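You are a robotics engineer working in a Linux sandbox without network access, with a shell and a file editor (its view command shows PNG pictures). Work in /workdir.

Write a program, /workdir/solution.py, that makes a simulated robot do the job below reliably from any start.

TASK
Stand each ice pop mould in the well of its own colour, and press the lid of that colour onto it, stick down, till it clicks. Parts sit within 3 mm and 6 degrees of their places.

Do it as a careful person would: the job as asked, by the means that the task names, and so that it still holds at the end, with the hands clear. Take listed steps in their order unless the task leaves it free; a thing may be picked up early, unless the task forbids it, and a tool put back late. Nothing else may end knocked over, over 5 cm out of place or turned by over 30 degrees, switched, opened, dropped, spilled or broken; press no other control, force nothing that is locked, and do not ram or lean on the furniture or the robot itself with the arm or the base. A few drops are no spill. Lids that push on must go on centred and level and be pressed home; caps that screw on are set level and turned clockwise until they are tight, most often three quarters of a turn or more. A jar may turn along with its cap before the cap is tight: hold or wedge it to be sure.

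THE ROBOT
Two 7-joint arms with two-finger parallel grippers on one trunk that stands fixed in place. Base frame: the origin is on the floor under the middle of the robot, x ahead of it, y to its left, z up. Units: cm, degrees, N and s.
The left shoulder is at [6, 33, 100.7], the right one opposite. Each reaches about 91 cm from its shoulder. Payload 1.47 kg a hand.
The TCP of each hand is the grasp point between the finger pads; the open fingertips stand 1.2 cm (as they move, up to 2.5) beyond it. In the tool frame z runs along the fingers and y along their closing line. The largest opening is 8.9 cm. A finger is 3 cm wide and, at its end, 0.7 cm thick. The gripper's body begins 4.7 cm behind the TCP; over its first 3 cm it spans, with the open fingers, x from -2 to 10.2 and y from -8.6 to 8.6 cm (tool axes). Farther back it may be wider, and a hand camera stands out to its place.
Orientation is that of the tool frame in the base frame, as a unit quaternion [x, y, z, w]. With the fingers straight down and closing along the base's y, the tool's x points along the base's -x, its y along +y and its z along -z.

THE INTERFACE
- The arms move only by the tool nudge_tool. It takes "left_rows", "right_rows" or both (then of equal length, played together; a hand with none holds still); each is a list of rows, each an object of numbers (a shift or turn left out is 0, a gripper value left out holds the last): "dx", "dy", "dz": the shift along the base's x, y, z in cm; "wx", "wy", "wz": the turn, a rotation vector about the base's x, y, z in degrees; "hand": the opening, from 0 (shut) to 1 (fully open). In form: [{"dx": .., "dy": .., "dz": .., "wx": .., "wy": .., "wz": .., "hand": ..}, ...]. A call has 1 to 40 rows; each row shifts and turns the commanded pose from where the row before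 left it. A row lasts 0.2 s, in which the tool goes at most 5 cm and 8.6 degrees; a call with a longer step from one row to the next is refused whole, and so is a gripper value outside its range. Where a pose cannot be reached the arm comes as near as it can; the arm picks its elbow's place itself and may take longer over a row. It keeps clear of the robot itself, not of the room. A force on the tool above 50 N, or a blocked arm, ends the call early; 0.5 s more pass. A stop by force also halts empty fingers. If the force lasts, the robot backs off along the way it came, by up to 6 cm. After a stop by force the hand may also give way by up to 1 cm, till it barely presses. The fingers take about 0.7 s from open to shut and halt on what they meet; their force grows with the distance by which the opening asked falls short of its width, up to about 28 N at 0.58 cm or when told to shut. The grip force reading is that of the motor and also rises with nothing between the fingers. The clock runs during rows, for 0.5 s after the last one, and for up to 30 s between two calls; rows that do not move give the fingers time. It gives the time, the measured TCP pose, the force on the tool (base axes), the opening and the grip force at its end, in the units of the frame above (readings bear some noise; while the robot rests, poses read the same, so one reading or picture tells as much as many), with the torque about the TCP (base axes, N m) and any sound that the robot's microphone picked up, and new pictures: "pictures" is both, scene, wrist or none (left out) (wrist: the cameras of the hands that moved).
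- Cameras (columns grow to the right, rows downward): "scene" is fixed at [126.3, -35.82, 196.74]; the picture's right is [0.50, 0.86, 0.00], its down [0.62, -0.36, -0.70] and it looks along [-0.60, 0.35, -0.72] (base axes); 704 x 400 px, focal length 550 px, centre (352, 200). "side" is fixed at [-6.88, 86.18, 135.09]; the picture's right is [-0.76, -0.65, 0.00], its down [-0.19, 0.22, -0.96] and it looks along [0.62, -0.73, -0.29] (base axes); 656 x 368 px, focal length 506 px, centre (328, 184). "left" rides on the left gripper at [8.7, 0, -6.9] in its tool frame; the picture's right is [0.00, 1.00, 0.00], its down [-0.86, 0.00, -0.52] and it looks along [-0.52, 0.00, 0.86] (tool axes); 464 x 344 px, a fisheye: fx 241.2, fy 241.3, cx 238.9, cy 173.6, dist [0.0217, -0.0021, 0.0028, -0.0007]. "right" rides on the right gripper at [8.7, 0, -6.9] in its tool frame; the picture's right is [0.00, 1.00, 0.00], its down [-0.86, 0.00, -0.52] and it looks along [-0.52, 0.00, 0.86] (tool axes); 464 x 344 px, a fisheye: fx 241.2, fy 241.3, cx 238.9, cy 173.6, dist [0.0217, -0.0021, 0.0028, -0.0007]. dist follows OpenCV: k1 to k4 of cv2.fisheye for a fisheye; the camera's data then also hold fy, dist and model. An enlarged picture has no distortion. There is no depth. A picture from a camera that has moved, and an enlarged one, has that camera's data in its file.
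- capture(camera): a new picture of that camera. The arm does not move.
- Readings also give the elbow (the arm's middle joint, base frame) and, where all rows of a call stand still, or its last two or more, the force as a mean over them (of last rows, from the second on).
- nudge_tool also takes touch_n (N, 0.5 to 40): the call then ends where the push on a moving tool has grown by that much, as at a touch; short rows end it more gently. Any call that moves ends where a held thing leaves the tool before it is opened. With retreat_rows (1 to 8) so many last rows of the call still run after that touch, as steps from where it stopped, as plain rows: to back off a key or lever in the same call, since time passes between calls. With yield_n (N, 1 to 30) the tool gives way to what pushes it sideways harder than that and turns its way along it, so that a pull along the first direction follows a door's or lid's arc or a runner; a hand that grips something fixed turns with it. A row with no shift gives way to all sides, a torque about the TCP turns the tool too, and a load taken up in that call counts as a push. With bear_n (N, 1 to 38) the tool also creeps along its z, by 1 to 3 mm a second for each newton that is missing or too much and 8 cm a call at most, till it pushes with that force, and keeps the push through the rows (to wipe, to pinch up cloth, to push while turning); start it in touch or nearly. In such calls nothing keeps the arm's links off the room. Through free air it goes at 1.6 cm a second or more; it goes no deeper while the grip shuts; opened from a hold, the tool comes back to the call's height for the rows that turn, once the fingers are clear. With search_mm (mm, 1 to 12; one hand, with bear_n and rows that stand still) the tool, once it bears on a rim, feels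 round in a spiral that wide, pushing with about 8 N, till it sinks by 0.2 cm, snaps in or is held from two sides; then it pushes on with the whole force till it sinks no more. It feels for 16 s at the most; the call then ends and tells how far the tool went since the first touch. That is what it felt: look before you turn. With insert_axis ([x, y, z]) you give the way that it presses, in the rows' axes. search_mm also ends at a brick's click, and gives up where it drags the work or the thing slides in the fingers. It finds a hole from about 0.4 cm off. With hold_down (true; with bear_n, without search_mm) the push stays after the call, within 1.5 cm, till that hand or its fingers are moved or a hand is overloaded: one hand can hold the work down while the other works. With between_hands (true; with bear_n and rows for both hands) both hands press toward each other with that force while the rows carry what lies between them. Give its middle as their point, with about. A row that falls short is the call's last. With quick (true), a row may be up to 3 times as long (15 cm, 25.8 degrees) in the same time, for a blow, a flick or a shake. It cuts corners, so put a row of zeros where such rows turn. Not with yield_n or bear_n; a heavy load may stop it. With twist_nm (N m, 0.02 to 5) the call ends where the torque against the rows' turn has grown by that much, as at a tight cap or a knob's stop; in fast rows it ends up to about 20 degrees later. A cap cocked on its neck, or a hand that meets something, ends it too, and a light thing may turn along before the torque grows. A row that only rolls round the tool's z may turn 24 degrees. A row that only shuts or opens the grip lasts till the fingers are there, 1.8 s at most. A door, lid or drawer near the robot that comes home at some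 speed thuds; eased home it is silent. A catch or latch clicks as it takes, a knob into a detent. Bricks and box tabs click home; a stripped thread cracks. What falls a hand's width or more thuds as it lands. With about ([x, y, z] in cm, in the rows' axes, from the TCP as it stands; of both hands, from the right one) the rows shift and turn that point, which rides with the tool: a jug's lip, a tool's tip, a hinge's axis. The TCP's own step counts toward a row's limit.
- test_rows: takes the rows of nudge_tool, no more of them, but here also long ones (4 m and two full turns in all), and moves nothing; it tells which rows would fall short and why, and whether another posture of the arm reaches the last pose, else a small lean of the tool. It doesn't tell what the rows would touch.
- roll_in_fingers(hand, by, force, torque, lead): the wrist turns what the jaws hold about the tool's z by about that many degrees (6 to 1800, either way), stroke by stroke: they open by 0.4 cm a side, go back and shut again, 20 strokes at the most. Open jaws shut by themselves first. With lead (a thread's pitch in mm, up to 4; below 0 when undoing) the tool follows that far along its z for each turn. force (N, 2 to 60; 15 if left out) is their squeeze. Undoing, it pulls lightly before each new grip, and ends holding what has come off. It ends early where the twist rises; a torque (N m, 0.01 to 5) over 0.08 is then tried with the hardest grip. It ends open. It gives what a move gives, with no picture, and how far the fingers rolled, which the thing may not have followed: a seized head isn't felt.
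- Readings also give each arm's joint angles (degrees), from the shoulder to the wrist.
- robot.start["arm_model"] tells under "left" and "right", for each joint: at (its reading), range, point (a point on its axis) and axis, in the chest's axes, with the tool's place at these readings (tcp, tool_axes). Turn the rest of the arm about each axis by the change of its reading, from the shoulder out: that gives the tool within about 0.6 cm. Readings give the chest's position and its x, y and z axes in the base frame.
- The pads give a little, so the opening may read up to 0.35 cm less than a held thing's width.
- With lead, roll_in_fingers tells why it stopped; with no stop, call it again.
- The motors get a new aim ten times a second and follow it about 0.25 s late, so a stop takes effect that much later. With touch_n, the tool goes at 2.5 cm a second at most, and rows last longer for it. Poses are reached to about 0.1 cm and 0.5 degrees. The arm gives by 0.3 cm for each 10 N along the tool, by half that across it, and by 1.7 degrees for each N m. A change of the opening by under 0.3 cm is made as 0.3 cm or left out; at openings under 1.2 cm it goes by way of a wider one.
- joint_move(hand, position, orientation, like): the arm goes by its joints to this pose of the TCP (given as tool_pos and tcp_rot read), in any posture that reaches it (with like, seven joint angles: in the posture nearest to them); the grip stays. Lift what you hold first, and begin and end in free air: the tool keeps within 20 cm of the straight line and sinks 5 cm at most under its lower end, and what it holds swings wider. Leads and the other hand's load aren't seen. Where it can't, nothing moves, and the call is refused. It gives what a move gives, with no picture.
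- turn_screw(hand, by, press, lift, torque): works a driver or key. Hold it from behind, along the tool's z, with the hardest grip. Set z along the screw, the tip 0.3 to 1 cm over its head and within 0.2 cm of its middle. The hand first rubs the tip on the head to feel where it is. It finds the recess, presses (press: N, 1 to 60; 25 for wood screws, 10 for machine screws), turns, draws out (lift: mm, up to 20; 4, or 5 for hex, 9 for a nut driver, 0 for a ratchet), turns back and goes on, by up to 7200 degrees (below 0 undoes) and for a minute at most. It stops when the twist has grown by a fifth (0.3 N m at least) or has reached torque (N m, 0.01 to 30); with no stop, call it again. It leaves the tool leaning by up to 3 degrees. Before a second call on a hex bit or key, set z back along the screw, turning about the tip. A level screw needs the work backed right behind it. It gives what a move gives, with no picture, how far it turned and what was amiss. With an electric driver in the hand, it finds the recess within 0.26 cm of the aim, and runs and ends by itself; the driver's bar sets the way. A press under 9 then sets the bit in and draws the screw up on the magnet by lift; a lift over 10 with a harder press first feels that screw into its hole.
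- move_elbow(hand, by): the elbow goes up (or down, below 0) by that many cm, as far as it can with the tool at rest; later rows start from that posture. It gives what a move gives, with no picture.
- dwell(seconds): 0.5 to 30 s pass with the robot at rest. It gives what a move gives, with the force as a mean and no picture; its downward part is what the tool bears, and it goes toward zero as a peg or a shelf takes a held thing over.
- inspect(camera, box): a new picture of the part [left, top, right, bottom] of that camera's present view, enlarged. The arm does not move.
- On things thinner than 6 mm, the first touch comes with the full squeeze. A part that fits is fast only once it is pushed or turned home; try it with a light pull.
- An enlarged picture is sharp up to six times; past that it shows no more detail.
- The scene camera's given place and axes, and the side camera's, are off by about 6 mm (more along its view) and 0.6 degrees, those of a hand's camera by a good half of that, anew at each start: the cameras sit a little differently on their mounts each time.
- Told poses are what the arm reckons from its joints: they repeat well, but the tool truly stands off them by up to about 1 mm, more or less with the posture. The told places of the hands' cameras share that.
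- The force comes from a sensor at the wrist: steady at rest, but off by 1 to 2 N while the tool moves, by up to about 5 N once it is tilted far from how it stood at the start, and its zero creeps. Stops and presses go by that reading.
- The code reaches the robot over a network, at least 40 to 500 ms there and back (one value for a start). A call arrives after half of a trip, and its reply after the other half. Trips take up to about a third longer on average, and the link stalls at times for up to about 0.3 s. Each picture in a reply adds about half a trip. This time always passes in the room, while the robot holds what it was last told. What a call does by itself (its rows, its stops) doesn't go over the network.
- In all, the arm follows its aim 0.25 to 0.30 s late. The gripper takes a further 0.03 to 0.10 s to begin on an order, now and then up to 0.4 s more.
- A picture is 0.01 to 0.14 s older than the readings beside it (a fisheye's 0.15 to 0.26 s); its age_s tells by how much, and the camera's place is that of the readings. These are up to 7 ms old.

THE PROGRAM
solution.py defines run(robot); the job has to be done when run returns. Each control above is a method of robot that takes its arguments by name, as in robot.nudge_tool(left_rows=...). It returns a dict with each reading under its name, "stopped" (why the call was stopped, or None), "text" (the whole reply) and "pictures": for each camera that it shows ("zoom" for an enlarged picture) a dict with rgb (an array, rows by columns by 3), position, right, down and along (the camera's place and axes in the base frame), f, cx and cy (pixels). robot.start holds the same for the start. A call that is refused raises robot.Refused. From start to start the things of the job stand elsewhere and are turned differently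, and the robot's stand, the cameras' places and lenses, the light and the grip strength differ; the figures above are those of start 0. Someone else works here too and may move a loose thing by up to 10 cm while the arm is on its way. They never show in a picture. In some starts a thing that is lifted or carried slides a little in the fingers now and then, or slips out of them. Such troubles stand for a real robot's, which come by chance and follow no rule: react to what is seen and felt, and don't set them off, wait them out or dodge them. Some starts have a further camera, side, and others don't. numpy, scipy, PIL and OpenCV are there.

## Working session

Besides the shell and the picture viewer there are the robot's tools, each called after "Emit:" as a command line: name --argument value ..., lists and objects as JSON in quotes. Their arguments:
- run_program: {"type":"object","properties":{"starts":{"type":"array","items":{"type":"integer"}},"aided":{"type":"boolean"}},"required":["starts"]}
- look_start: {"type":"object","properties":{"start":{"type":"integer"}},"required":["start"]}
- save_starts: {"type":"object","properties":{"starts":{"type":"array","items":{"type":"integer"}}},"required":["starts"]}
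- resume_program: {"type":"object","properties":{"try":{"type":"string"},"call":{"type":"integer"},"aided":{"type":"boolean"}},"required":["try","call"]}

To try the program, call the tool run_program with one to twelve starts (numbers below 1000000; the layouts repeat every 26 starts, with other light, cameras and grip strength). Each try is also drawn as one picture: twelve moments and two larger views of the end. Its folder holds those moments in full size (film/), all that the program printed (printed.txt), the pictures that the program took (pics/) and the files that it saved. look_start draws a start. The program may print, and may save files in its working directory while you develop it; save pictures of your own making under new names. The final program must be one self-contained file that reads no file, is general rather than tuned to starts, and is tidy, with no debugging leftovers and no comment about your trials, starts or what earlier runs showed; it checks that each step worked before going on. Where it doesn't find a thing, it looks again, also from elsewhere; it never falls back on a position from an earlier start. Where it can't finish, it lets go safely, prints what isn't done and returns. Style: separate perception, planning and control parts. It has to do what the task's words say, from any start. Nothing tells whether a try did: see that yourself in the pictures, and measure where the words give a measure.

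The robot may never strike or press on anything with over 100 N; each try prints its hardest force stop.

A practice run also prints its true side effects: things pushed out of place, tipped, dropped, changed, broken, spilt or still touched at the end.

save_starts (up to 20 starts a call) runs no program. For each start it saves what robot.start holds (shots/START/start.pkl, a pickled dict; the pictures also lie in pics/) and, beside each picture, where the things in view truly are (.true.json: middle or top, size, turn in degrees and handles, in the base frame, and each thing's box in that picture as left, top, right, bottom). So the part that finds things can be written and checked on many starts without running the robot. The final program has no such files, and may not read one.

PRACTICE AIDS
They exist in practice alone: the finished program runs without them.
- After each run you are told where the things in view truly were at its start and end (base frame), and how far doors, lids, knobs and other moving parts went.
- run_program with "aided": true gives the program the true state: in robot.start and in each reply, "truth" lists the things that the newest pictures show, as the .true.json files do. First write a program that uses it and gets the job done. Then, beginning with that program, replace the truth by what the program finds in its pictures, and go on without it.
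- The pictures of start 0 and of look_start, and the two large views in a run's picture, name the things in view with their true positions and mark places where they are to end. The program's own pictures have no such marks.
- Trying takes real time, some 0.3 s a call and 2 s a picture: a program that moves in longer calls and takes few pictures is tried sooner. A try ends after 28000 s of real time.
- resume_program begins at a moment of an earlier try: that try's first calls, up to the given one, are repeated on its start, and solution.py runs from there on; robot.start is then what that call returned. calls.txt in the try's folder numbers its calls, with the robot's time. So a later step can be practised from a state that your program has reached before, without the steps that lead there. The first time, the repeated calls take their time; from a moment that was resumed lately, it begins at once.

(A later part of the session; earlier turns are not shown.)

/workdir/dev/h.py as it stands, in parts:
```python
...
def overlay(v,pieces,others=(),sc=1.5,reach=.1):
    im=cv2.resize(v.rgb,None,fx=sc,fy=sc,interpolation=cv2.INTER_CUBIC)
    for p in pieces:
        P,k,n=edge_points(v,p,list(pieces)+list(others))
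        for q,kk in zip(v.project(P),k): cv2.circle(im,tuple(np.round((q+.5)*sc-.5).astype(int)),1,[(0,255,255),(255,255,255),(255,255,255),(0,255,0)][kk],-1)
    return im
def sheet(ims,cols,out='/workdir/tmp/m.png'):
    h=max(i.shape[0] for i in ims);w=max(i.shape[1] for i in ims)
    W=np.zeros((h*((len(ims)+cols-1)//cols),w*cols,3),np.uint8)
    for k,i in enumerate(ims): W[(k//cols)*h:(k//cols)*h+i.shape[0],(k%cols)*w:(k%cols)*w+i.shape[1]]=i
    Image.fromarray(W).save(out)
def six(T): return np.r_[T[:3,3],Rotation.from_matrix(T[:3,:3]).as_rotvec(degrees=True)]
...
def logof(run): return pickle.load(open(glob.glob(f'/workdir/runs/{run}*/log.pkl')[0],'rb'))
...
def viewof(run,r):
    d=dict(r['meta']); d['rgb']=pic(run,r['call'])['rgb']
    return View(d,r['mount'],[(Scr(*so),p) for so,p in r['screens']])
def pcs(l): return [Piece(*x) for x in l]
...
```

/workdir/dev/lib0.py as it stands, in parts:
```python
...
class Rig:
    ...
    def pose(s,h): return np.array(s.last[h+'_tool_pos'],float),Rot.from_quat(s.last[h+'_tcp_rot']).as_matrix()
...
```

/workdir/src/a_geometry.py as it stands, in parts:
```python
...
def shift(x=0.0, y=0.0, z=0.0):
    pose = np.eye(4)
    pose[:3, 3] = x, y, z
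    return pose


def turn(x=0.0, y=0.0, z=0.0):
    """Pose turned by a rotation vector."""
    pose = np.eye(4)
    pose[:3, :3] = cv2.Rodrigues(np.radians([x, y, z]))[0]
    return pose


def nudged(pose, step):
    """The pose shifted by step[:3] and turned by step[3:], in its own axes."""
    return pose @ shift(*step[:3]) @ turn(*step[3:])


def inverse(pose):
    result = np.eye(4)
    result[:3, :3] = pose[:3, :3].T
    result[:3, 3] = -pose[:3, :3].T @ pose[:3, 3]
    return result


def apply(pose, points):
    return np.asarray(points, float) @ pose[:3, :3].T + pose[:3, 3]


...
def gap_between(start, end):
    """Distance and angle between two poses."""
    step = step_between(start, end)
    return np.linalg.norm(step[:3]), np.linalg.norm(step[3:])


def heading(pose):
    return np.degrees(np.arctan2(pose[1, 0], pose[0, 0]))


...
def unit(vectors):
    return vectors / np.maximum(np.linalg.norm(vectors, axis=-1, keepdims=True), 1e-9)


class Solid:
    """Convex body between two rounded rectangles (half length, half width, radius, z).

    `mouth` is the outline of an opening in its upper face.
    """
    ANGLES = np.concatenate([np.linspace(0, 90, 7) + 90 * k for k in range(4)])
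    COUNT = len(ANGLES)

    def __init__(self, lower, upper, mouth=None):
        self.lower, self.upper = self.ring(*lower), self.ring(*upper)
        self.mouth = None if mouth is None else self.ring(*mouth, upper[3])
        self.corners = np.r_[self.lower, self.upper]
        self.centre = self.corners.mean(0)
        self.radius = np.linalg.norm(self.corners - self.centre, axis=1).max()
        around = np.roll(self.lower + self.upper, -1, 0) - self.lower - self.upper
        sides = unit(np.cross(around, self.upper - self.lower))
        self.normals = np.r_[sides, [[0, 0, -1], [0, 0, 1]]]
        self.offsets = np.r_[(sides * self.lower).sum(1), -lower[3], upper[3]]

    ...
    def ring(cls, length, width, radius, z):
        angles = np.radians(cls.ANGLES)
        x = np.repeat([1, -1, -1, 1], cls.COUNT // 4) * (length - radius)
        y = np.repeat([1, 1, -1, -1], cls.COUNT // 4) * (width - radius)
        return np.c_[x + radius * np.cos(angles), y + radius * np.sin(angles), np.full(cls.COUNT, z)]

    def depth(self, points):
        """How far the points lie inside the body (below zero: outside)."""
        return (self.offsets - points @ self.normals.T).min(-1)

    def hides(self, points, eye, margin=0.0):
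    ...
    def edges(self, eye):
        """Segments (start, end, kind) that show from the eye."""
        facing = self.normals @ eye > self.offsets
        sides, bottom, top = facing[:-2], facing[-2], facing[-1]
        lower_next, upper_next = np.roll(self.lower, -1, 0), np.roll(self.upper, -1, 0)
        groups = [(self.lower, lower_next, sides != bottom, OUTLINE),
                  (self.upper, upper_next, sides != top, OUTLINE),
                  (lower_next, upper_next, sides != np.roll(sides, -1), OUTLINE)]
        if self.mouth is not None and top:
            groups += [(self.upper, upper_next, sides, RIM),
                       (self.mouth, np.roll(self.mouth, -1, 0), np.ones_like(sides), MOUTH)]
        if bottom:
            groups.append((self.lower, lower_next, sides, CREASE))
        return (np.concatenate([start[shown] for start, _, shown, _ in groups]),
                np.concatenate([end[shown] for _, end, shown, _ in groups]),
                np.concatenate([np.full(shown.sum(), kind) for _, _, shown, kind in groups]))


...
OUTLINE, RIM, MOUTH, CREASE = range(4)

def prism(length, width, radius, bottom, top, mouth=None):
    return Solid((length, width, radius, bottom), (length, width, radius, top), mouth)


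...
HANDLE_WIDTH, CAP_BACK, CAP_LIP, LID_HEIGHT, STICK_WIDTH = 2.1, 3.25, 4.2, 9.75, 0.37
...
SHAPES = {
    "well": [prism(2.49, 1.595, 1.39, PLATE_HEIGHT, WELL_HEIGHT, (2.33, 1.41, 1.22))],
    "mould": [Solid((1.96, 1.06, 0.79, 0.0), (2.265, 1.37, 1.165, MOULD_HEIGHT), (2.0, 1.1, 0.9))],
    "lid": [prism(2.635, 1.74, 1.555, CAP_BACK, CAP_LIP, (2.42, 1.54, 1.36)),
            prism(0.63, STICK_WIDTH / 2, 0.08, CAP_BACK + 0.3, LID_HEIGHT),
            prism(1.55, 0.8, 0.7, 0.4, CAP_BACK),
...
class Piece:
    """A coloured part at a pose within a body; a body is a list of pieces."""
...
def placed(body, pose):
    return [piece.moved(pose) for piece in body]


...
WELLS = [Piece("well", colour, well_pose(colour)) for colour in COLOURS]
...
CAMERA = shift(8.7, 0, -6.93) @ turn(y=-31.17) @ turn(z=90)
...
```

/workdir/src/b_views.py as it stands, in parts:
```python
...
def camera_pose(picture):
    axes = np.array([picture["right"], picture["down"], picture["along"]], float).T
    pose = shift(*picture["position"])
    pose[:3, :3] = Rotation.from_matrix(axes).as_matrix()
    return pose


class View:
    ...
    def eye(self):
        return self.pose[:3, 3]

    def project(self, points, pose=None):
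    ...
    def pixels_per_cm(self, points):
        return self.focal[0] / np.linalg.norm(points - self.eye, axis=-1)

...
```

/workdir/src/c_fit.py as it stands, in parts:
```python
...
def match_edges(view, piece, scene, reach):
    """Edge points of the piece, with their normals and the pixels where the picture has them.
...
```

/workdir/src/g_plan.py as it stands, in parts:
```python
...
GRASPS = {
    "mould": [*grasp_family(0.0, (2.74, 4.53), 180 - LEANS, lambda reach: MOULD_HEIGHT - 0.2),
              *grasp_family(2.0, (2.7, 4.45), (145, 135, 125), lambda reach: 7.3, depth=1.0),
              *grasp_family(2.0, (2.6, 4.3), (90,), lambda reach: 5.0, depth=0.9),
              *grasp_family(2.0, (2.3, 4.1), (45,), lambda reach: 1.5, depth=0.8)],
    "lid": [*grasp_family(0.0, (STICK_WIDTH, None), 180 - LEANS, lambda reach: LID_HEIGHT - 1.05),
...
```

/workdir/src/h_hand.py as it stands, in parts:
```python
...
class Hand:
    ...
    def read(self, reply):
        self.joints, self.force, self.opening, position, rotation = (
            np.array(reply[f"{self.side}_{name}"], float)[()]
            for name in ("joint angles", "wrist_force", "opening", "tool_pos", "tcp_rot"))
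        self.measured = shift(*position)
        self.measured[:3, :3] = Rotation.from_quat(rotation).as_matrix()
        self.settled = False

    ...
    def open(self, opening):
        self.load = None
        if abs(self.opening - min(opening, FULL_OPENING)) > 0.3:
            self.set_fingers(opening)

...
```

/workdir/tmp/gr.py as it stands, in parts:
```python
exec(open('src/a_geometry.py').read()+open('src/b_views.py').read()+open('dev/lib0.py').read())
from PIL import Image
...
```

```bash
cd /workdir; python - <<'E'
import re
p='src/a_geometry.py'; s=open(p).read()
s=s.replace('''    `mouth` is the outline of an opening in its upper face.
    """
    ANGLES = np.concatenate([np.linspace(0, 90, 7) + 90 * k for k in range(4)])
    COUNT = len(ANGLES)

    def __init__(self, lower, upper, mouth=None):
        self.lower, self.upper = self.ring(*lower), self.ring(*upper)
''','''    `mouth` is the outline of an opening in its upper face; `fillet` rounds the edges of both faces.
    """
    ANGLES = np.radians(np.concatenate([np.linspace(0, 90, 7) + 90 * k for k in range(4)]))
    OUTWARD = np.c_[np.cos(ANGLES), np.sin(ANGLES), 0 * ANGLES]

    def __init__(self, lower, upper, mouth=None, fillet=0.0):
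        self.lower, self.upper, self.fillet = self.ring(*lower), self.ring(*upper), fillet
''')
s=s.replace('''        angles = np.radians(cls.ANGLES)
        x = np.repeat([1, -1, -1, 1], cls.COUNT // 4) * (length - radius)
        y = np.repeat([1, 1, -1, -1], cls.COUNT // 4) * (width - radius)
        return np.c_[x + radius * np.cos(angles), y + radius * np.sin(angles), np.full(cls.COUNT, z)]

    def depth(self, points):
        """How far the points lie inside the body (below zero: outside)."""
        return (self.offsets - points @ self.normals.T).min(-1)
''','''        quadrants = np.repeat([(1, 1, 1), (-1, 1, 1), (-1, -1, 1), (1, -1, 1)], len(cls.ANGLES) // 4, 0)
        return quadrants * [length - radius, width - radius, z] + radius * cls.OUTWARD

    def rounded(self, ring, up, out, eye):
        """Where a ring's edge shows from the eye; `up` and `out` are the signs of its two faces."""
        face, wall, sight = np.array([0, 0, up]), out * self.OUTWARD, eye - ring
        normal = unit(np.abs((sight * wall).sum(1, keepdims=True)) * face + np.abs(sight[:, 2:]) * wall)
        return ring + self.fillet * (normal - face - wall)
''')
s=s.replace('''        lower_next, upper_next = np.roll(self.lower, -1, 0), np.roll(self.upper, -1, 0)
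        groups = [(self.lower, lower_next, sides != bottom, OUTLINE),
                  (self.upper, upper_next, sides != top, OUTLINE),
                  (lower_next, upper_next, sides != np.roll(sides, -1), OUTLINE)]
        if self.mouth is not None and top:
            groups += [(self.upper, upper_next, sides, RIM),
                       (self.mouth, np.roll(self.mouth, -1, 0), np.ones_like(sides), MOUTH)]
        if bottom:
            groups.append((self.lower, lower_next, sides, CREASE))
''','''        lower, upper = self.rounded(self.lower, -1, 1, eye), self.rounded(self.upper, 1, 1, eye)
        lower_next, upper_next = np.roll(lower, -1, 0), np.roll(upper, -1, 0)
        groups = [(lower, lower_next, sides != bottom, OUTLINE),
                  (upper, upper_next, sides != top, OUTLINE),
                  (lower_next, upper_next, sides != np.roll(sides, -1), OUTLINE)]
        if self.mouth is not None and top:
            mouth = self.rounded(self.mouth, 1, -1, eye)
            groups += [(upper, upper_next, sides, RIM), (mouth, np.roll(mouth, -1, 0), np.ones_like(sides), MOUTH)]
        if bottom:
            groups.append((lower, lower_next, sides, CREASE))
''')
s=s.replace('''def prism(length, width, radius, bottom, top, mouth=None):
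    return Solid((length, width, radius, bottom), (length, width, radius, top), mouth)''','''def prism(length, width, radius, bottom, top, mouth=None, fillet=0.0):
    return Solid((length, width, radius, bottom), (length, width, radius, top), mouth, fillet)''')
open(p,'w').write(s)
E
grep -n "\.depth(\|COUNT" src/*.py
cat > tmp/a.py <<'E'
exec(open('/workdir/dev/h.py').read())
L=logof('012')
ims=[]
seen=set()
for r in L:
    if r['what']=='measure' and r['views'][0]['call'] in (52,60,56,58) and r['views'][0]['call'] not in seen:
        seen.add(r['views'][0]['call'])
        v=viewof('012',r['views'][0]); body=placed(pcs(r['body']),r['result'][0])
        g=(255*(v.rgb/255)**.6).astype(np.uint8); v.rgb=g
        ims.append(overlay(v,body,pcs(r['others']),sc=2))
sheet(ims,2)
E
python tmp/a.py; ls runs/007*/pics runs/005*/pics runs/008*/pics| head -120 | tr '\n' ' '
```

```text
runs/005_start0/pics: 000_left.json 000_left.png 000_right.json 000_right.png 000_scene.json 000_scene.png 000_side.json 000_side.png 002_zoom.json 002_zoom.png 004_zoom.json 004_zoom.png 008_zoom.json 008_zoom.png 010_zoom.json 010_zoom.png 013_zoom.json 013_zoom.png 016_zoom.json 016_zoom.png 020_zoom.json 020_zoom.png 022_zoom.json 022_zoom.png 025_zoom.json 025_zoom.png 027_zoom.json 027_zoom.png 028_right.json 028_right.png 032_zoom.json 032_zoom.png 035_zoom.json 035_zoom.png 037_zoom.json 037_zoom.png 040_zoom.json 040_zoom.png 042_zoom.json 042_zoom.png 046_zoom.json 046_zoom.png 048_zoom.json 048_zoom.png 050_left.json 050_left.png  runs/007_start0/pics: 000_left.json 000_left.png 000_right.json 000_right.png 000_scene.json 000_scene.png 000_side.json 000_side.png 008_zoom.json 008_zoom.png 012_zoom.json 012_zoom.png 017_zoom.json 017_zoom.png 030_zoom.json 030_zoom.png 034_zoom.json 034_zoom.png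 035_zoom.json 035_zoom.png 038_zoom.json 038_zoom.png 043_zoom.json 043_zoom.png 049_zoom.json 049_zoom.png 052_zoom.json 052_zoom.png 054_zoom.json 054_zoom.png 066_zoom.json 066_zoom.png 067_zoom.json 067_zoom.png ls: cannot access 'runs/008*/pics': No such file or directory
```

View /workdir/tmp/m.png

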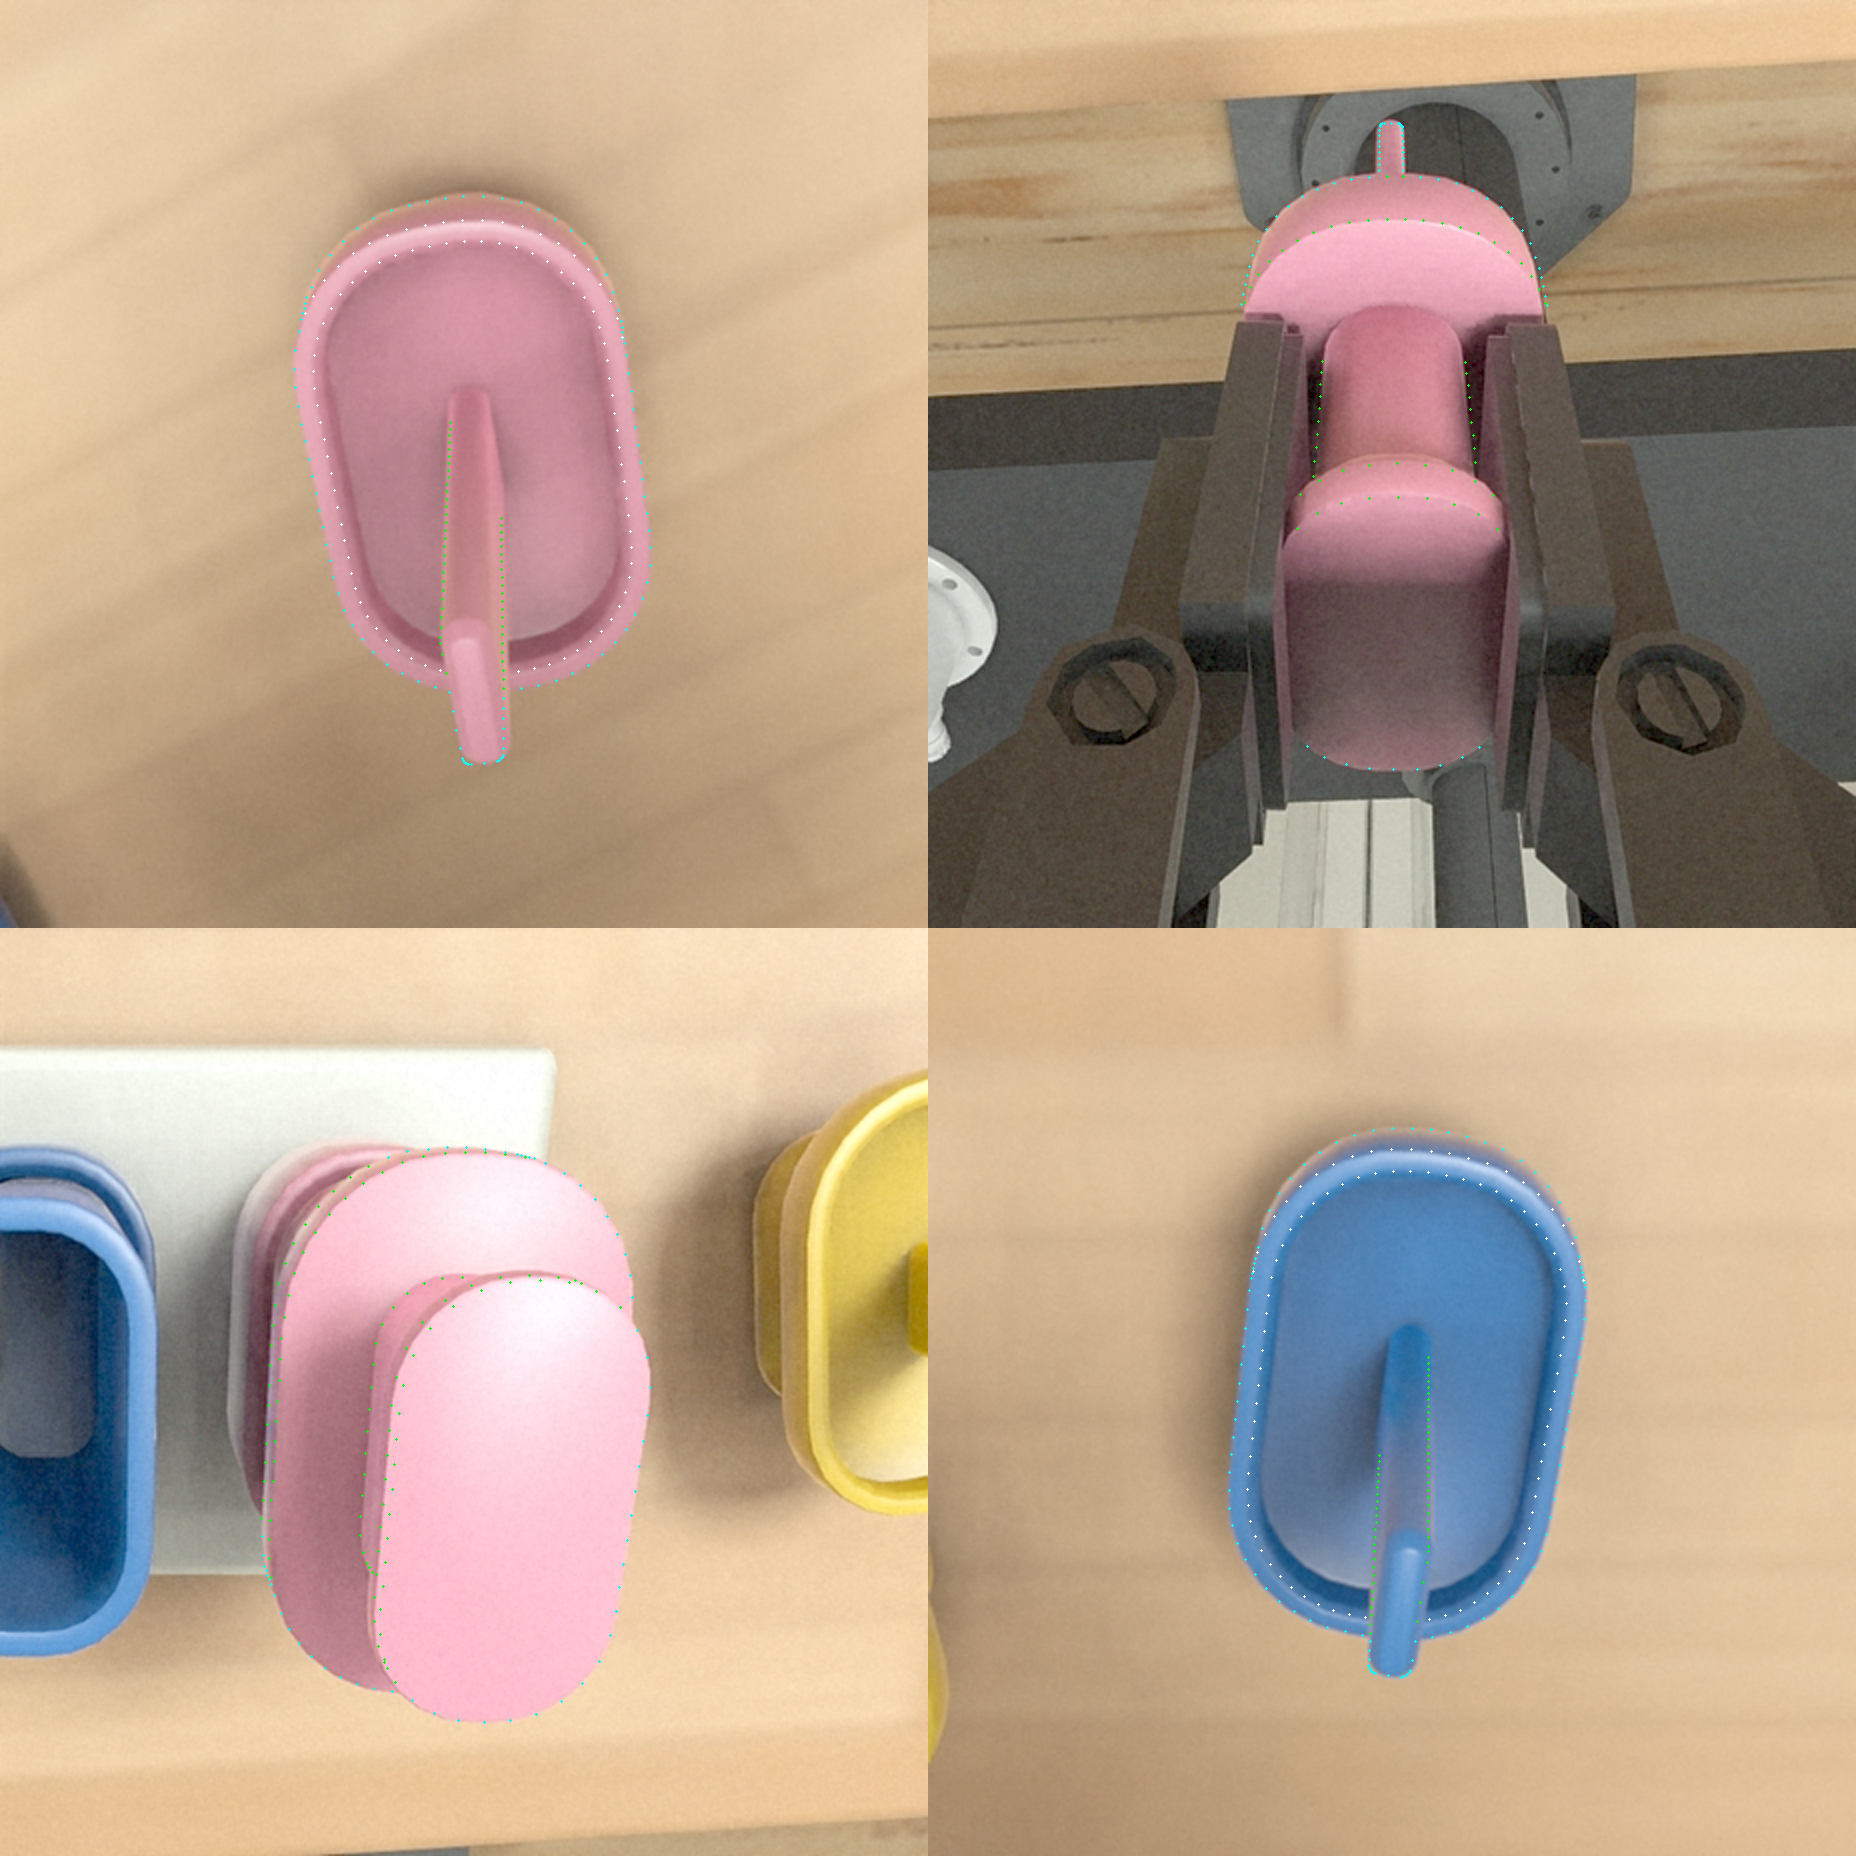

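```bash
cd /workdir; cat > dev/bundle.py <<'E'
exec(open('/workdir/dev/h.py').read())
class Par:
    def __init__(s): s.v={}; s.mu={}; s.sd={}; s.used=set()
    def add(s,n,mu,sd): s.v[n]=s.mu[n]=float(mu); s.sd[n]=sd
    def __getitem__(s,n): s.used.add(n); return s.v[n]
    def vec(s,n,sd,mu=None):
        for k,x in enumerate(sd): s.add((n,k),0 if mu is None else mu[k],max(x,1e-5))
        return lambda: np.array([s[n,k] for k in range(len(sd))])
P=Par()
D=dict(wa=2.49,wb=1.595,wr=1.39,wh=4.05,wia=2.33,wib=1.41,wir=1.22,wf=.05,
 ma0=1.96,mb0=1.06,mr0=.79,ma=2.265,mb=1.37,mr=1.165,mh=8.5,mia=2.0,mib=1.1,mir=.9,mf=.05,
 ca=2.635,cb=1.74,cr=1.555,c0=3.25,c1=4.2,cia=2.42,cib=1.54,cir=1.36,cf=.05,
 sa=.63,sb=.185,sr=.12,sh=9.75,sf=.08,na=1.55,nb=.76,nr=.68,fa=1.86,fb=1.05,fr=.93,fh=.4,ff=.05,floor=.95,home=3.55)
for n,x in D.items(): P.add(n,x,.1)
for n in ('wf','mf','cf','sf','ff'): P.sd[n]=.04
P.sd['fb']=.02
def shapes(kind):
    p=P
    if kind=='well': return [prism(p['wa'],p['wb'],p['wr'],.95,p['wh'],(p['wia'],p['wib'],p['wir']),p['wf'])]
    if kind=='mould': return [Solid((p['ma0'],p['mb0'],p['mr0'],0),(p['ma'],p['mb'],p['mr'],p['mh']),(p['mia'],p['mib'],p['mir']),p['mf'])]
    return [prism(p['ca'],p['cb'],p['cr'],p['c0'],p['c1'],(p['cia'],p['cib'],p['cir']),p['cf']),
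            prism(p['sa'],p['sb'],p['sr'],p['c0']+.3,p['sh'],None,p['sf']),prism(p['na'],p['nb'],p['nr'],p['fh'],p['c0']),
            prism(p['fa'],p['fb'],p['fr'],0,p['fh'],None,p['ff'])]
def segs(so,eye):
    lo,up=so.rounded(so.lower,-1,1,eye),so.rounded(so.upper,1,1,eye)
    A=[lo,up,lo]; B=[np.roll(lo,-1,0),np.roll(up,-1,0),up]
    if so.mouth is not None: m=so.rounded(so.mouth,1,-1,eye); A.append(m); B.append(np.roll(m,-1,0))
    return np.concatenate(A),np.concatenate(B)
class Obs:
    def __init__(s,name,view,mount,body,pose,others,err=.04):
        s.name,s.view,s.body,s.pose,s.others=name,view,body,pose,others
        e=P.vec(('err',name),[err]*3+[err]*3)
        s.cam=lambda: nudged(nudged(view.told@inverse(CAMERA),e())@CAMERA,mount())
    def model(s):
        T,C=s.pose(),s.cam(); A=[];B=[]; sh=shapes(s.body[0].kind)
        for b in s.body:
            Q=T@b.pose; eye=apply(inverse(Q),C[:3,3])
            for so in sh:
                a,c=segs(so,eye); A.append(apply(Q,a)); B.append(apply(Q,c))
        return np.concatenate(A),np.concatenate(B),C
    def match(s,reach):
        s.view.pose=s.cam(); ps=placed(s.body,s.pose())
        f=[match_edges(s.view,p,ps+list(s.others),reach) for p in ps]
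        pts,s.nrm,s.tg=(np.concatenate([e[k] for e in f]) for k in range(3)); s.n=sum(e[3] for e in f)
        A,B,C=s.model(); d=B-A; t=np.clip(((pts[:,None]-A)*d).sum(2)/(d*d).sum(1).clip(1e-12),0,1)
        s.idx=np.linalg.norm(A+t[...,None]*d-pts[:,None],axis=2).argmin(1); s.t=t[np.arange(len(pts)),s.idx][:,None]
        s.sc=s.view.pixels_per_cm(pts); s.w=np.where((s.idx//28%4==2)&(s.body[0].kind!='lid'),.5,1.)
    def res(s):
        A,B,C=s.model(); return ((s.view.project(A[s.idx]*(1-s.t)+B[s.idx]*s.t,C)-s.tg)*s.nrm).sum(1)/s.sc
def solve(OBS,reaches=(.12,.1,.1,.1),sig=.06):
    names=list(P.v); ix={n:k for k,n in enumerate(names)}; sd=np.array([P.sd[n] for n in names])
    for reach in reaches:
        for k in SHAPES: SHAPES[k][:]=shapes(k)
        for o in OBS: o.match(reach)
        for it in range(2):
            H=np.eye(len(names)); g=np.array([P.v[n]-P.mu[n] for n in names])/sd
            for o in OBS:
                P.used=set(); r=o.res(); us=list(P.used); J=[]
                for n in us:
                    P.v[n]+=1e-4; J.append((o.res()-r)/1e-4*P.sd[n]); P.v[n]-=1e-4
                J=np.array(J); w=o.w/(1+(r/.04)**2)**2/sig**2; k=[ix[n] for n in us]
                H[np.ix_(k,k)]+=(J*w)@J.T; g[k]+=(J*w)@r
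            st=np.linalg.solve(H,g)*sd
            for n,x in zip(names,st): P.v[n]-=x
        print('rms',np.round([np.median(np.abs(np.concatenate([o.res() for o in OBS if o.body[0].kind==k]))) for k in SHAPES],4).tolist(),flush=True)
    cov=np.sqrt(np.diag(np.linalg.inv(H)))*sd
    print(' '.join('%s=%.3f(%.0f)'%(n,P.v[n],1000*cov[ix[n]]) for n in names if isinstance(n,str)))
E
cat > tmp/c.py <<'E'
exec(open('/workdir/dev/bundle.py').read())
L=logof('012'); OBS=[]; P.add('T',90.05,.15)
cal=[r for r in L if r['what']=='calibrate']
M={'right':P.vec('mr',[.35]*3+[.4]*3),'left':P.vec('ml',[.35]*3+[.4]*3)}
for h,r in zip(('mr','ml'),cal):
    for k,x in enumerate(six(r['result'][0])): P.v[h,k]=x
def flat(T,z): 
    Q=shift(T[0,3],T[1,3],z)@turn(z=heading(T)); return Q
rk=P.vec('rack',[.3,.3,0,0,0,1]); R0=cal[1]['result'][1]
for h,r in zip(('right','left'),cal):
    for v in r['views']: OBS.append(Obs(v['call'],viewof('012',v),M[h],WELLS,lambda: nudged(flat(R0,P['T']),rk()),[],.05))
rec={}
for r in L:
    if r['what']=='measure' and r['views'][0]['call']<66 and r['views'][0]['call'] not in rec: rec[r['views'][0]['call']]=r
def part(c): r=rec[c]; b=pcs(r['body'])[0]; return Piece(*b.part), r['result'][0]@b.pose
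def add(c,h,pose,err=.04): OBS.append(Obs(c,viewof('012',rec[c]['views'][0]),M[h],[part(c)[0]],pose,pcs(rec[c]['others']),err))
for c in (15,26,28,34,40,46,52,60):
    e=P.vec(('p',c),[.3,.3,0,0,0,3]); add(c,'left' if c<50 else 'right',lambda c=c,e=e: nudged(flat(part(c)[1],P['T']),e()))
for c in (19,32,38,44,50,57,65):
    e=P.vec(('p',c),[.3,.3,0,.3,.3,3]); add(c,'left',lambda c=c,e=e: nudged(flat(part(c)[1],P['T']+P['floor']),e()))
e58=P.vec(('p',58),[.3,.3,0,.3,.3,3]); add(58,'left',lambda: nudged(flat(part(58)[1],P['T']+P['floor']+P['mh']+P['home'])@turn(x=180),e58()))
def tool(c): return camera_pose(rec[c]['views'][0]['meta'])@inverse(CAMERA)
held={}
for c,z,h in ((17,98.37,'left'),(42,98.36,'left'),(48,98.38,'left'),(53,98.80,'right'),(61,98.72,'right')):
    inh=inverse(tool(c))@part(c)[1]; e=P.vec(('p',c),[.3,.03,.05,.5,1,.5])
    def f(c=c,z=z,inh=inh,e=e):
        Q=np.eye(4); Q[:3,:3]=np.round(inh[:3,:3]); return nudged(tool(c),e())@shift(z=z-P['T'])@Q
    held[c]=f; add(c,h,f,1e-4)
for c,g in ((54,53),(62,61)): add(c,'left',held[g],.07)
G=[g for g in GRASPS['lid'] if g.width==HANDLE_WIDTH and g.pose[2,2]>.99]
for c,t,g,off in ((56,54,53,[-.04,-.03,-.02]),(64,62,61,[-.1,-.12,-.08])):
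    take=min((part(t)[1]@x.pose for x in G),key=lambda T: gap_between(T,tool(t))[1]); take=shift(*off)@take
    e=P.vec(('p',c),[.06,.2,.06,1,1,1]); eg=P.v
    def f(c=c,take=take,g=g,e=e,t=t):
        err=np.array([P[('err',t),k] for k in range(6)])
        return nudged(tool(c),e())@inverse(nudged(take,err))@held[g]()
    add(c,'left',f,1e-4)
t=time.time(); solve(OBS,(.2,.16,.12,.1,.1)); print(time.time()-t)
print(M['right'](),M['left']())
for o in OBS:
    r=o.res(); c=o.name
    print(c,o.body[0].kind,len(r),o.n,'%.3f %.3f'%(np.median(r),np.median(abs(r))),'%.2f'%((abs(r)<.05).sum()/o.n),np.array([P.v[('err',c),k] for k in range(6)]),np.array([P.v.get((('p',c),k),0) for k in range(6)]))
ims=[overlay(o.view,placed(o.body,o.pose()),o.others,sc=620/464) for o in OBS if o.name in (53,54,56,57,52,17)]
sheet(ims,3)
E
python tmp/c.py
```

```text
rms [0.0317, 0.0049, 0.0186]
rms [0.0214, 0.0044, 0.0143]
rms [0.0201, 0.0044, 0.0122]
rms [0.0192, 0.0042, 0.0108]
rms [0.0193, 0.0042, 0.0107]
wa=2.486(4) wb=1.605(2) wr=1.398(10) wh=4.152(49) wia=2.242(4) wib=1.359(3) wir=1.160(12) wf=-0.011(10) ma0=1.996(19) mb0=1.102(15) mr0=0.872(53) ma=2.299(7) mb=1.394(5) mr=1.197(15) mh=8.415(44) mia=2.014(7) mib=1.110(4) mir=0.911(17) mf=0.022(18) ca=2.652(12) cb=1.744(6) cr=1.569(25) c0=3.162(37) c1=4.210(39) cia=2.439(17) cib=1.549(8) cir=1.400(40) cf=0.021(34) sa=0.687(37) sb=0.222(8) sr=0.182(50) sh=9.724(63) sf=0.084(39) na=1.595(39) nb=0.784(11) nr=0.684(74) fa=1.896(20) fb=1.084(8) fr=0.972(39) fh=0.421(47) ff=0.042(34) floor=1.033(34) home=3.555(71) T=90.017(41)
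12.019013166427612
[ 0.09 -0.2  -0.08  0.06  0.12  0.31] [-0.08  0.42 -0.36  0.38 -0.18 -0.43]
4 well 789 790 0.001 0.019 0.74 [-0.    0.03  0.03 -0.02 -0.01 -0.  ] [0 0 0 0 0 0]
5 well 788 790 0.008 0.021 0.74 [-0.02  0.06 -0.03 -0.02 -0.03 -0.01] [0 0 0 0 0 0]
6 well 790 790 -0.006 0.027 0.69 [ 0.04 -0.02  0.01  0.01  0.02 -0.02] [0 0 0 0 0 0]
7 well 785 790 0.004 0.018 0.78 [ 0.01 -0.03  0.01 -0.01  0.02  0.04] [0 0 0 0 0 0]
8 well 790 790 0.005 0.020 0.84 [-0.03 -0.04 -0.    0.02 -0.   -0.01] [0 0 0 0 0 0]
9 well 790 790 0.006 0.016 0.81 [ 0.07  0.01 -0.01 -0.01  0.02 -0.01] [0 0 0 0 0 0]
10 well 787 790 0.002 0.016 0.80 [-0.02  0.04 -0.03 -0.   -0.01  0.  ] [0 0 0 0 0 0]
11 well 788 790 -0.004 0.017 0.82 [-0.05  0.01  0.02  0.01 -0.01  0.  ] [0 0 0 0 0 0]
12 well 790 790 0.005 0.023 0.75 [-0.04  0.    0.01  0.   -0.01 -0.01] [0 0 0 0 0 0]
13 well 780 790 0.005 0.020 0.82 [ 0.02 -0.03  0.01  0.01  0.01  0.01] [0 0 0 0 0 0]
15 mould 204 220 -0.001 0.005 0.90 [ 0. -0.  0. -0.  0. -0.] [ 0.1   0.02  0.   -0.   -0.   -0.08]
26 mould 169 220 0.001 0.005 0.77 [ 0.    0.   -0.01 -0.   -0.   -0.  ] [-0.09 -0.02 -0.    0.   -0.   -0.08]
28 mould 165 220 -0.002 0.004 0.75 [ 0.    0.    0.01 -0.   -0.    0.  ] [-0.1   0.    0.    0.   -0.    0.07]
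34 mould 193 227 0.000 0.004 0.81 [-0.  0.  0. -0.  0. -0.] [ 0.01  0.06  0.    0.   -0.    0.03]
40 mould 229 229 -0.002 0.004 1.00 [ 0.    0.    0.02  0.01 -0.    0.  ] [ 0.02  0.1   0.   -0.    0.    0.03]
46 mould 191 228 0.002 0.004 0.76 [ 0.    0.   -0.01  0.    0.    0.  ] [-0.01 -0.08 -0.   -0.   -0.    0.07]
52 lid 235 241 0.002 0.009 0.85 [ 0.   -0.   -0.02 -0.    0.   -0.  ] [ 0.04  0.01 -0.   -0.   -0.   -0.33]
60 lid 197 245 0.000 0.010 0.71 [ 0. -0.  0.  0.  0. -0.] [-0.01 -0.03  0.   -0.    0.   -0.08]
19 mould 173 176 -0.003 0.004 0.91 [ 0.    0.    0.01 -0.   -0.   -0.  ] [-0.08  0.01  0.    0.01 -0.07 -0.09]
32 mould 176 176 -0.001 0.003 1.00 [ 0.  0. -0.  0. -0.  0.] [-0.08  0.02 -0.   -0.02 -0.12  0.06]
38 mould 175 176 0.001 0.004 0.97 [ 0.  0. -0. -0. -0.  0.] [ 0.01  0.07 -0.   -0.1   0.    0.07]
44 mould 175 176 -0.001 0.003 0.96 [ 0.    0.    0.01  0.   -0.    0.  ] [ 0.01  0.09  0.   -0.06  0.01  0.01]
50 mould 175 176 0.001 0.003 0.96 [ 0.  0. -0. -0. -0. -0.] [ 0.01  0.09 -0.   -0.11 -0.01 -0.02]
57 mould 172 176 -0.000 0.006 0.91 [ 0. -0. -0. -0. -0. -0.] [-0.06 -0.05 -0.    0.1  -0.07  0.07]
65 mould 174 176 0.000 0.004 0.95 [ 0. -0. -0. -0. -0. -0.] [-0.08 -0.04 -0.    0.07 -0.12  0.15]
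58 lid 146 172 -0.004 0.010 0.77 [-0.  0.  0. -0. -0.  0.] [ 0.   -0.01 -0.    0.11  0.04 -0.5 ]
17 mould 136 160 0.004 0.010 0.76 [ 0. -0. -0. -0.  0. -0.] [-0.1   0.    0.03  0.13 -0.17  0.01]
42 mould 168 192 0.002 0.005 0.79 [ 0.  0. -0. -0.  0.  0.] [-0.14 -0.    0.02  0.05 -0.1  -0.08]
48 mould 135 184 0.001 0.005 0.68 [-0.  0. -0. -0. -0.  0.] [ 0.03 -0.    0.01  0.39  0.2  -0.01]
53 lid 127 162 0.000 0.014 0.70 [ 0. -0.  0.  0.  0.  0.] [-0.1  -0.01 -0.01 -0.1   0.27 -0.01]
61 lid 119 160 0.002 0.018 0.68 [ 0.  0. -0.  0.  0.  0.] [-0.05 -0.01  0.   -0.08 -0.13 -0.04]
54 lid 125 172 -0.008 0.010 0.67 [-0.02 -0.04  0.    0.01 -0.01  0.  ] [0 0 0 0 0 0]
62 lid 130 173 -0.009 0.009 0.68 [-0.   -0.04  0.    0.01  0.    0.  ] [0 0 0 0 0 0]
56 lid 103 123 0.011 0.014 0.71 [ 0.  0. -0. -0.  0. -0.] [-0.02 -0.05  0.05  0.14 -0.07  0.05]
64 lid 110 123 0.010 0.013 0.73 [-0.  0. -0.  0.  0.  0.] [ 0.01 -0.12  0.06 -0.07 -0.06 -0.1 ]
```

```bash
cd /workdir; sed -e "s/^t=time.time(); solve/for n,x in dict(wa=2.49,wb=1.6,wr=1.4,wia=2.25,wib=1.35,wir=1.15,wf=0,ma0=2,mb0=1.1,mr0=.9,ma=2.3,mb=1.4,mr=1.2,mia=2.0,mib=1.1,mir=.9,mf=0,ca=2.65,cb=1.75,cr=1.55,cia=2.45,cib=1.55,cir=1.35,cf=0,sa=.7,sb=.225,sr=.2,sf=0,na=1.6,nb=.8,nr=.7,fa=1.9,fb=1.1,fr=1.0,ff=0).items(): P.add(n,x,1e-4)\nt=time.time(); solve/" tmp/c.py > tmp/c2.py; python tmp/c2.py
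```

```text
rms [0.028, 0.0088, 0.015]
rms [0.0219, 0.0087, 0.0111]
rms [0.0207, 0.0087, 0.0104]
rms [0.02, 0.0086, 0.0098]
rms [0.02, 0.0086, 0.01]
wa=2.490(0) wb=1.600(0) wr=1.400(0) wh=4.174(37) wia=2.250(0) wib=1.350(0) wir=1.150(0) wf=-0.000(0) ma0=2.000(0) mb0=1.100(0) mr0=0.900(0) ma=2.300(0) mb=1.400(0) mr=1.200(0) mh=8.438(37) mia=2.000(0) mib=1.100(0) mir=0.900(0) mf=0.000(0) ca=2.650(0) cb=1.750(0) cr=1.550(0) c0=3.162(27) c1=4.185(30) cia=2.450(0) cib=1.550(0) cir=1.350(0) cf=-0.000(0) sa=0.700(0) sb=0.225(0) sr=0.200(0) sh=9.647(46) sf=0.000(0) na=1.600(0) nb=0.800(0) nr=0.700(0) fa=1.900(0) fb=1.100(0) fr=1.000(0) fh=0.387(32) ff=0.000(0) floor=1.031(31) home=3.497(59) T=90.022(35)
10.376127004623413
[ 0.09 -0.18 -0.12  0.07  0.13  0.3 ] [-0.09  0.44 -0.39  0.4  -0.17 -0.43]
4 well 789 790 0.001 0.021 0.74 [ 0.01  0.02  0.05 -0.02 -0.01  0.  ] [0 0 0 0 0 0]
5 well 790 790 0.008 0.022 0.75 [-0.03  0.05 -0.03 -0.01 -0.04 -0.01] [0 0 0 0 0 0]
6 well 790 790 -0.010 0.028 0.71 [ 0.04 -0.01  0.01  0.01  0.02 -0.02] [0 0 0 0 0 0]
7 well 784 790 0.001 0.020 0.78 [ 0.   -0.03  0.02 -0.01  0.02  0.04] [0 0 0 0 0 0]
8 well 790 790 0.004 0.020 0.83 [-0.03 -0.04  0.01  0.02  0.   -0.01] [0 0 0 0 0 0]
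9 well 790 790 0.005 0.016 0.80 [ 0.07  0.01 -0.02 -0.01  0.02 -0.01] [0 0 0 0 0 0]
10 well 787 790 0.000 0.017 0.79 [-0.02  0.04 -0.04 -0.   -0.    0.  ] [0 0 0 0 0 0]
11 well 788 790 -0.006 0.018 0.83 [-0.06  0.01  0.02  0.   -0.01  0.  ] [0 0 0 0 0 0]
12 well 790 790 0.004 0.022 0.75 [-0.04  0.    0.02  0.   -0.   -0.01] [0 0 0 0 0 0]
13 well 780 790 0.002 0.019 0.81 [ 0.01 -0.04  0.    0.01  0.    0.01] [0 0 0 0 0 0]
15 mould 204 220 0.001 0.011 0.90 [ 0. -0.  0. -0.  0. -0.] [ 0.1   0.02  0.   -0.   -0.   -0.07]
26 mould 169 220 0.001 0.009 0.76 [ 0.  0. -0. -0. -0. -0.] [-0.09 -0.01 -0.    0.   -0.   -0.11]
28 mould 166 220 0.001 0.009 0.75 [ 0.    0.    0.01 -0.    0.    0.  ] [-0.09  0.    0.    0.   -0.    0.08]
34 mould 194 227 0.003 0.009 0.80 [ 0.  0.  0. -0.  0. -0.] [ 0.01  0.06  0.    0.   -0.    0.07]
40 mould 229 229 -0.007 0.009 0.99 [0.   0.   0.01 0.   0.   0.  ] [0.02 0.09 0.   0.   0.   0.04]
46 mould 192 228 0.005 0.009 0.76 [ 0.    0.   -0.01  0.    0.   -0.  ] [-0.01 -0.07 -0.   -0.   -0.    0.01]
52 lid 239 245 0.004 0.006 0.84 [ 0.   -0.   -0.03 -0.    0.   -0.  ] [ 0.05  0.01 -0.   -0.   -0.   -0.34]
60 lid 202 249 0.004 0.007 0.71 [ 0.   -0.   -0.02  0.    0.   -0.  ] [-0.03 -0.04 -0.   -0.    0.   -0.08]
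19 mould 173 176 -0.006 0.008 0.92 [ 0.    0.    0.01 -0.   -0.   -0.  ] [-0.08  0.01  0.    0.02 -0.04 -0.12]
32 mould 176 176 -0.003 0.008 1.00 [ 0.  0.  0.  0. -0.  0.] [-0.08  0.02  0.   -0.02 -0.09  0.05]
38 mould 175 176 -0.002 0.009 0.97 [ 0.  0. -0.  0. -0.  0.] [ 0.01  0.08 -0.   -0.1   0.01  0.05]
44 mould 174 176 -0.003 0.007 0.96 [ 0.    0.    0.01  0.   -0.    0.  ] [ 0.01  0.08  0.   -0.06  0.02  0.02]
50 mould 175 176 -0.002 0.008 0.97 [ 0.  0. -0. -0. -0. -0.] [ 0.01  0.09 -0.   -0.11 -0.01  0.04]
57 mould 172 176 -0.003 0.010 0.90 [ 0. -0. -0. -0. -0. -0.] [-0.06 -0.04 -0.    0.1  -0.03  0.08]
65 mould 173 176 -0.003 0.012 0.95 [ 0. -0.  0. -0. -0. -0.] [-0.08 -0.04  0.    0.06 -0.09  0.13]
58 lid 146 172 0.004 0.010 0.72 [ 0.   -0.   -0.01 -0.   -0.    0.  ] [-0.01  0.    0.    0.05  0.05 -0.59]
17 mould 142 160 0.006 0.011 0.78 [ 0. -0. -0. -0.  0. -0.] [-0.11  0.    0.03  0.14 -0.28  0.02]
42 mould 161 191 0.000 0.006 0.80 [ 0.  0.  0. -0.  0.  0.] [-0.11 -0.   -0.    0.04 -0.31 -0.08]
48 mould 134 184 -0.000 0.004 0.70 [-0.  0.  0. -0.  0. -0.] [ 0.06 -0.   -0.01  0.39 -0.02  0.02]
53 lid 127 160 0.002 0.018 0.68 [0. 0. 0. 0. 0. 0.] [-0.12 -0.01 -0.02 -0.09  0.2   0.03]
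61 lid 121 160 0.002 0.020 0.69 [0. 0. 0. 0. 0. 0.] [-0.08 -0.01 -0.01 -0.11 -0.09 -0.05]
54 lid 128 173 -0.003 0.009 0.69 [-0.02 -0.04 -0.01  0.01 -0.01  0.  ] [0 0 0 0 0 0]
62 lid 130 172 -0.001 0.007 0.67 [ 0.   -0.04 -0.02  0.01  0.    0.  ] [0 0 0 0 0 0]
56 lid 104 125 0.014 0.017 0.66 [ 0.  0. -0. -0.  0. -0.] [-0.02 -0.05  0.04  0.09 -0.07  0.02]
64 lid 111 124 0.009 0.015 0.66 [-0.  0. -0. -0. -0. -0.] [ 0.01 -0.11  0.04  0.06  0.06  0.02]
```

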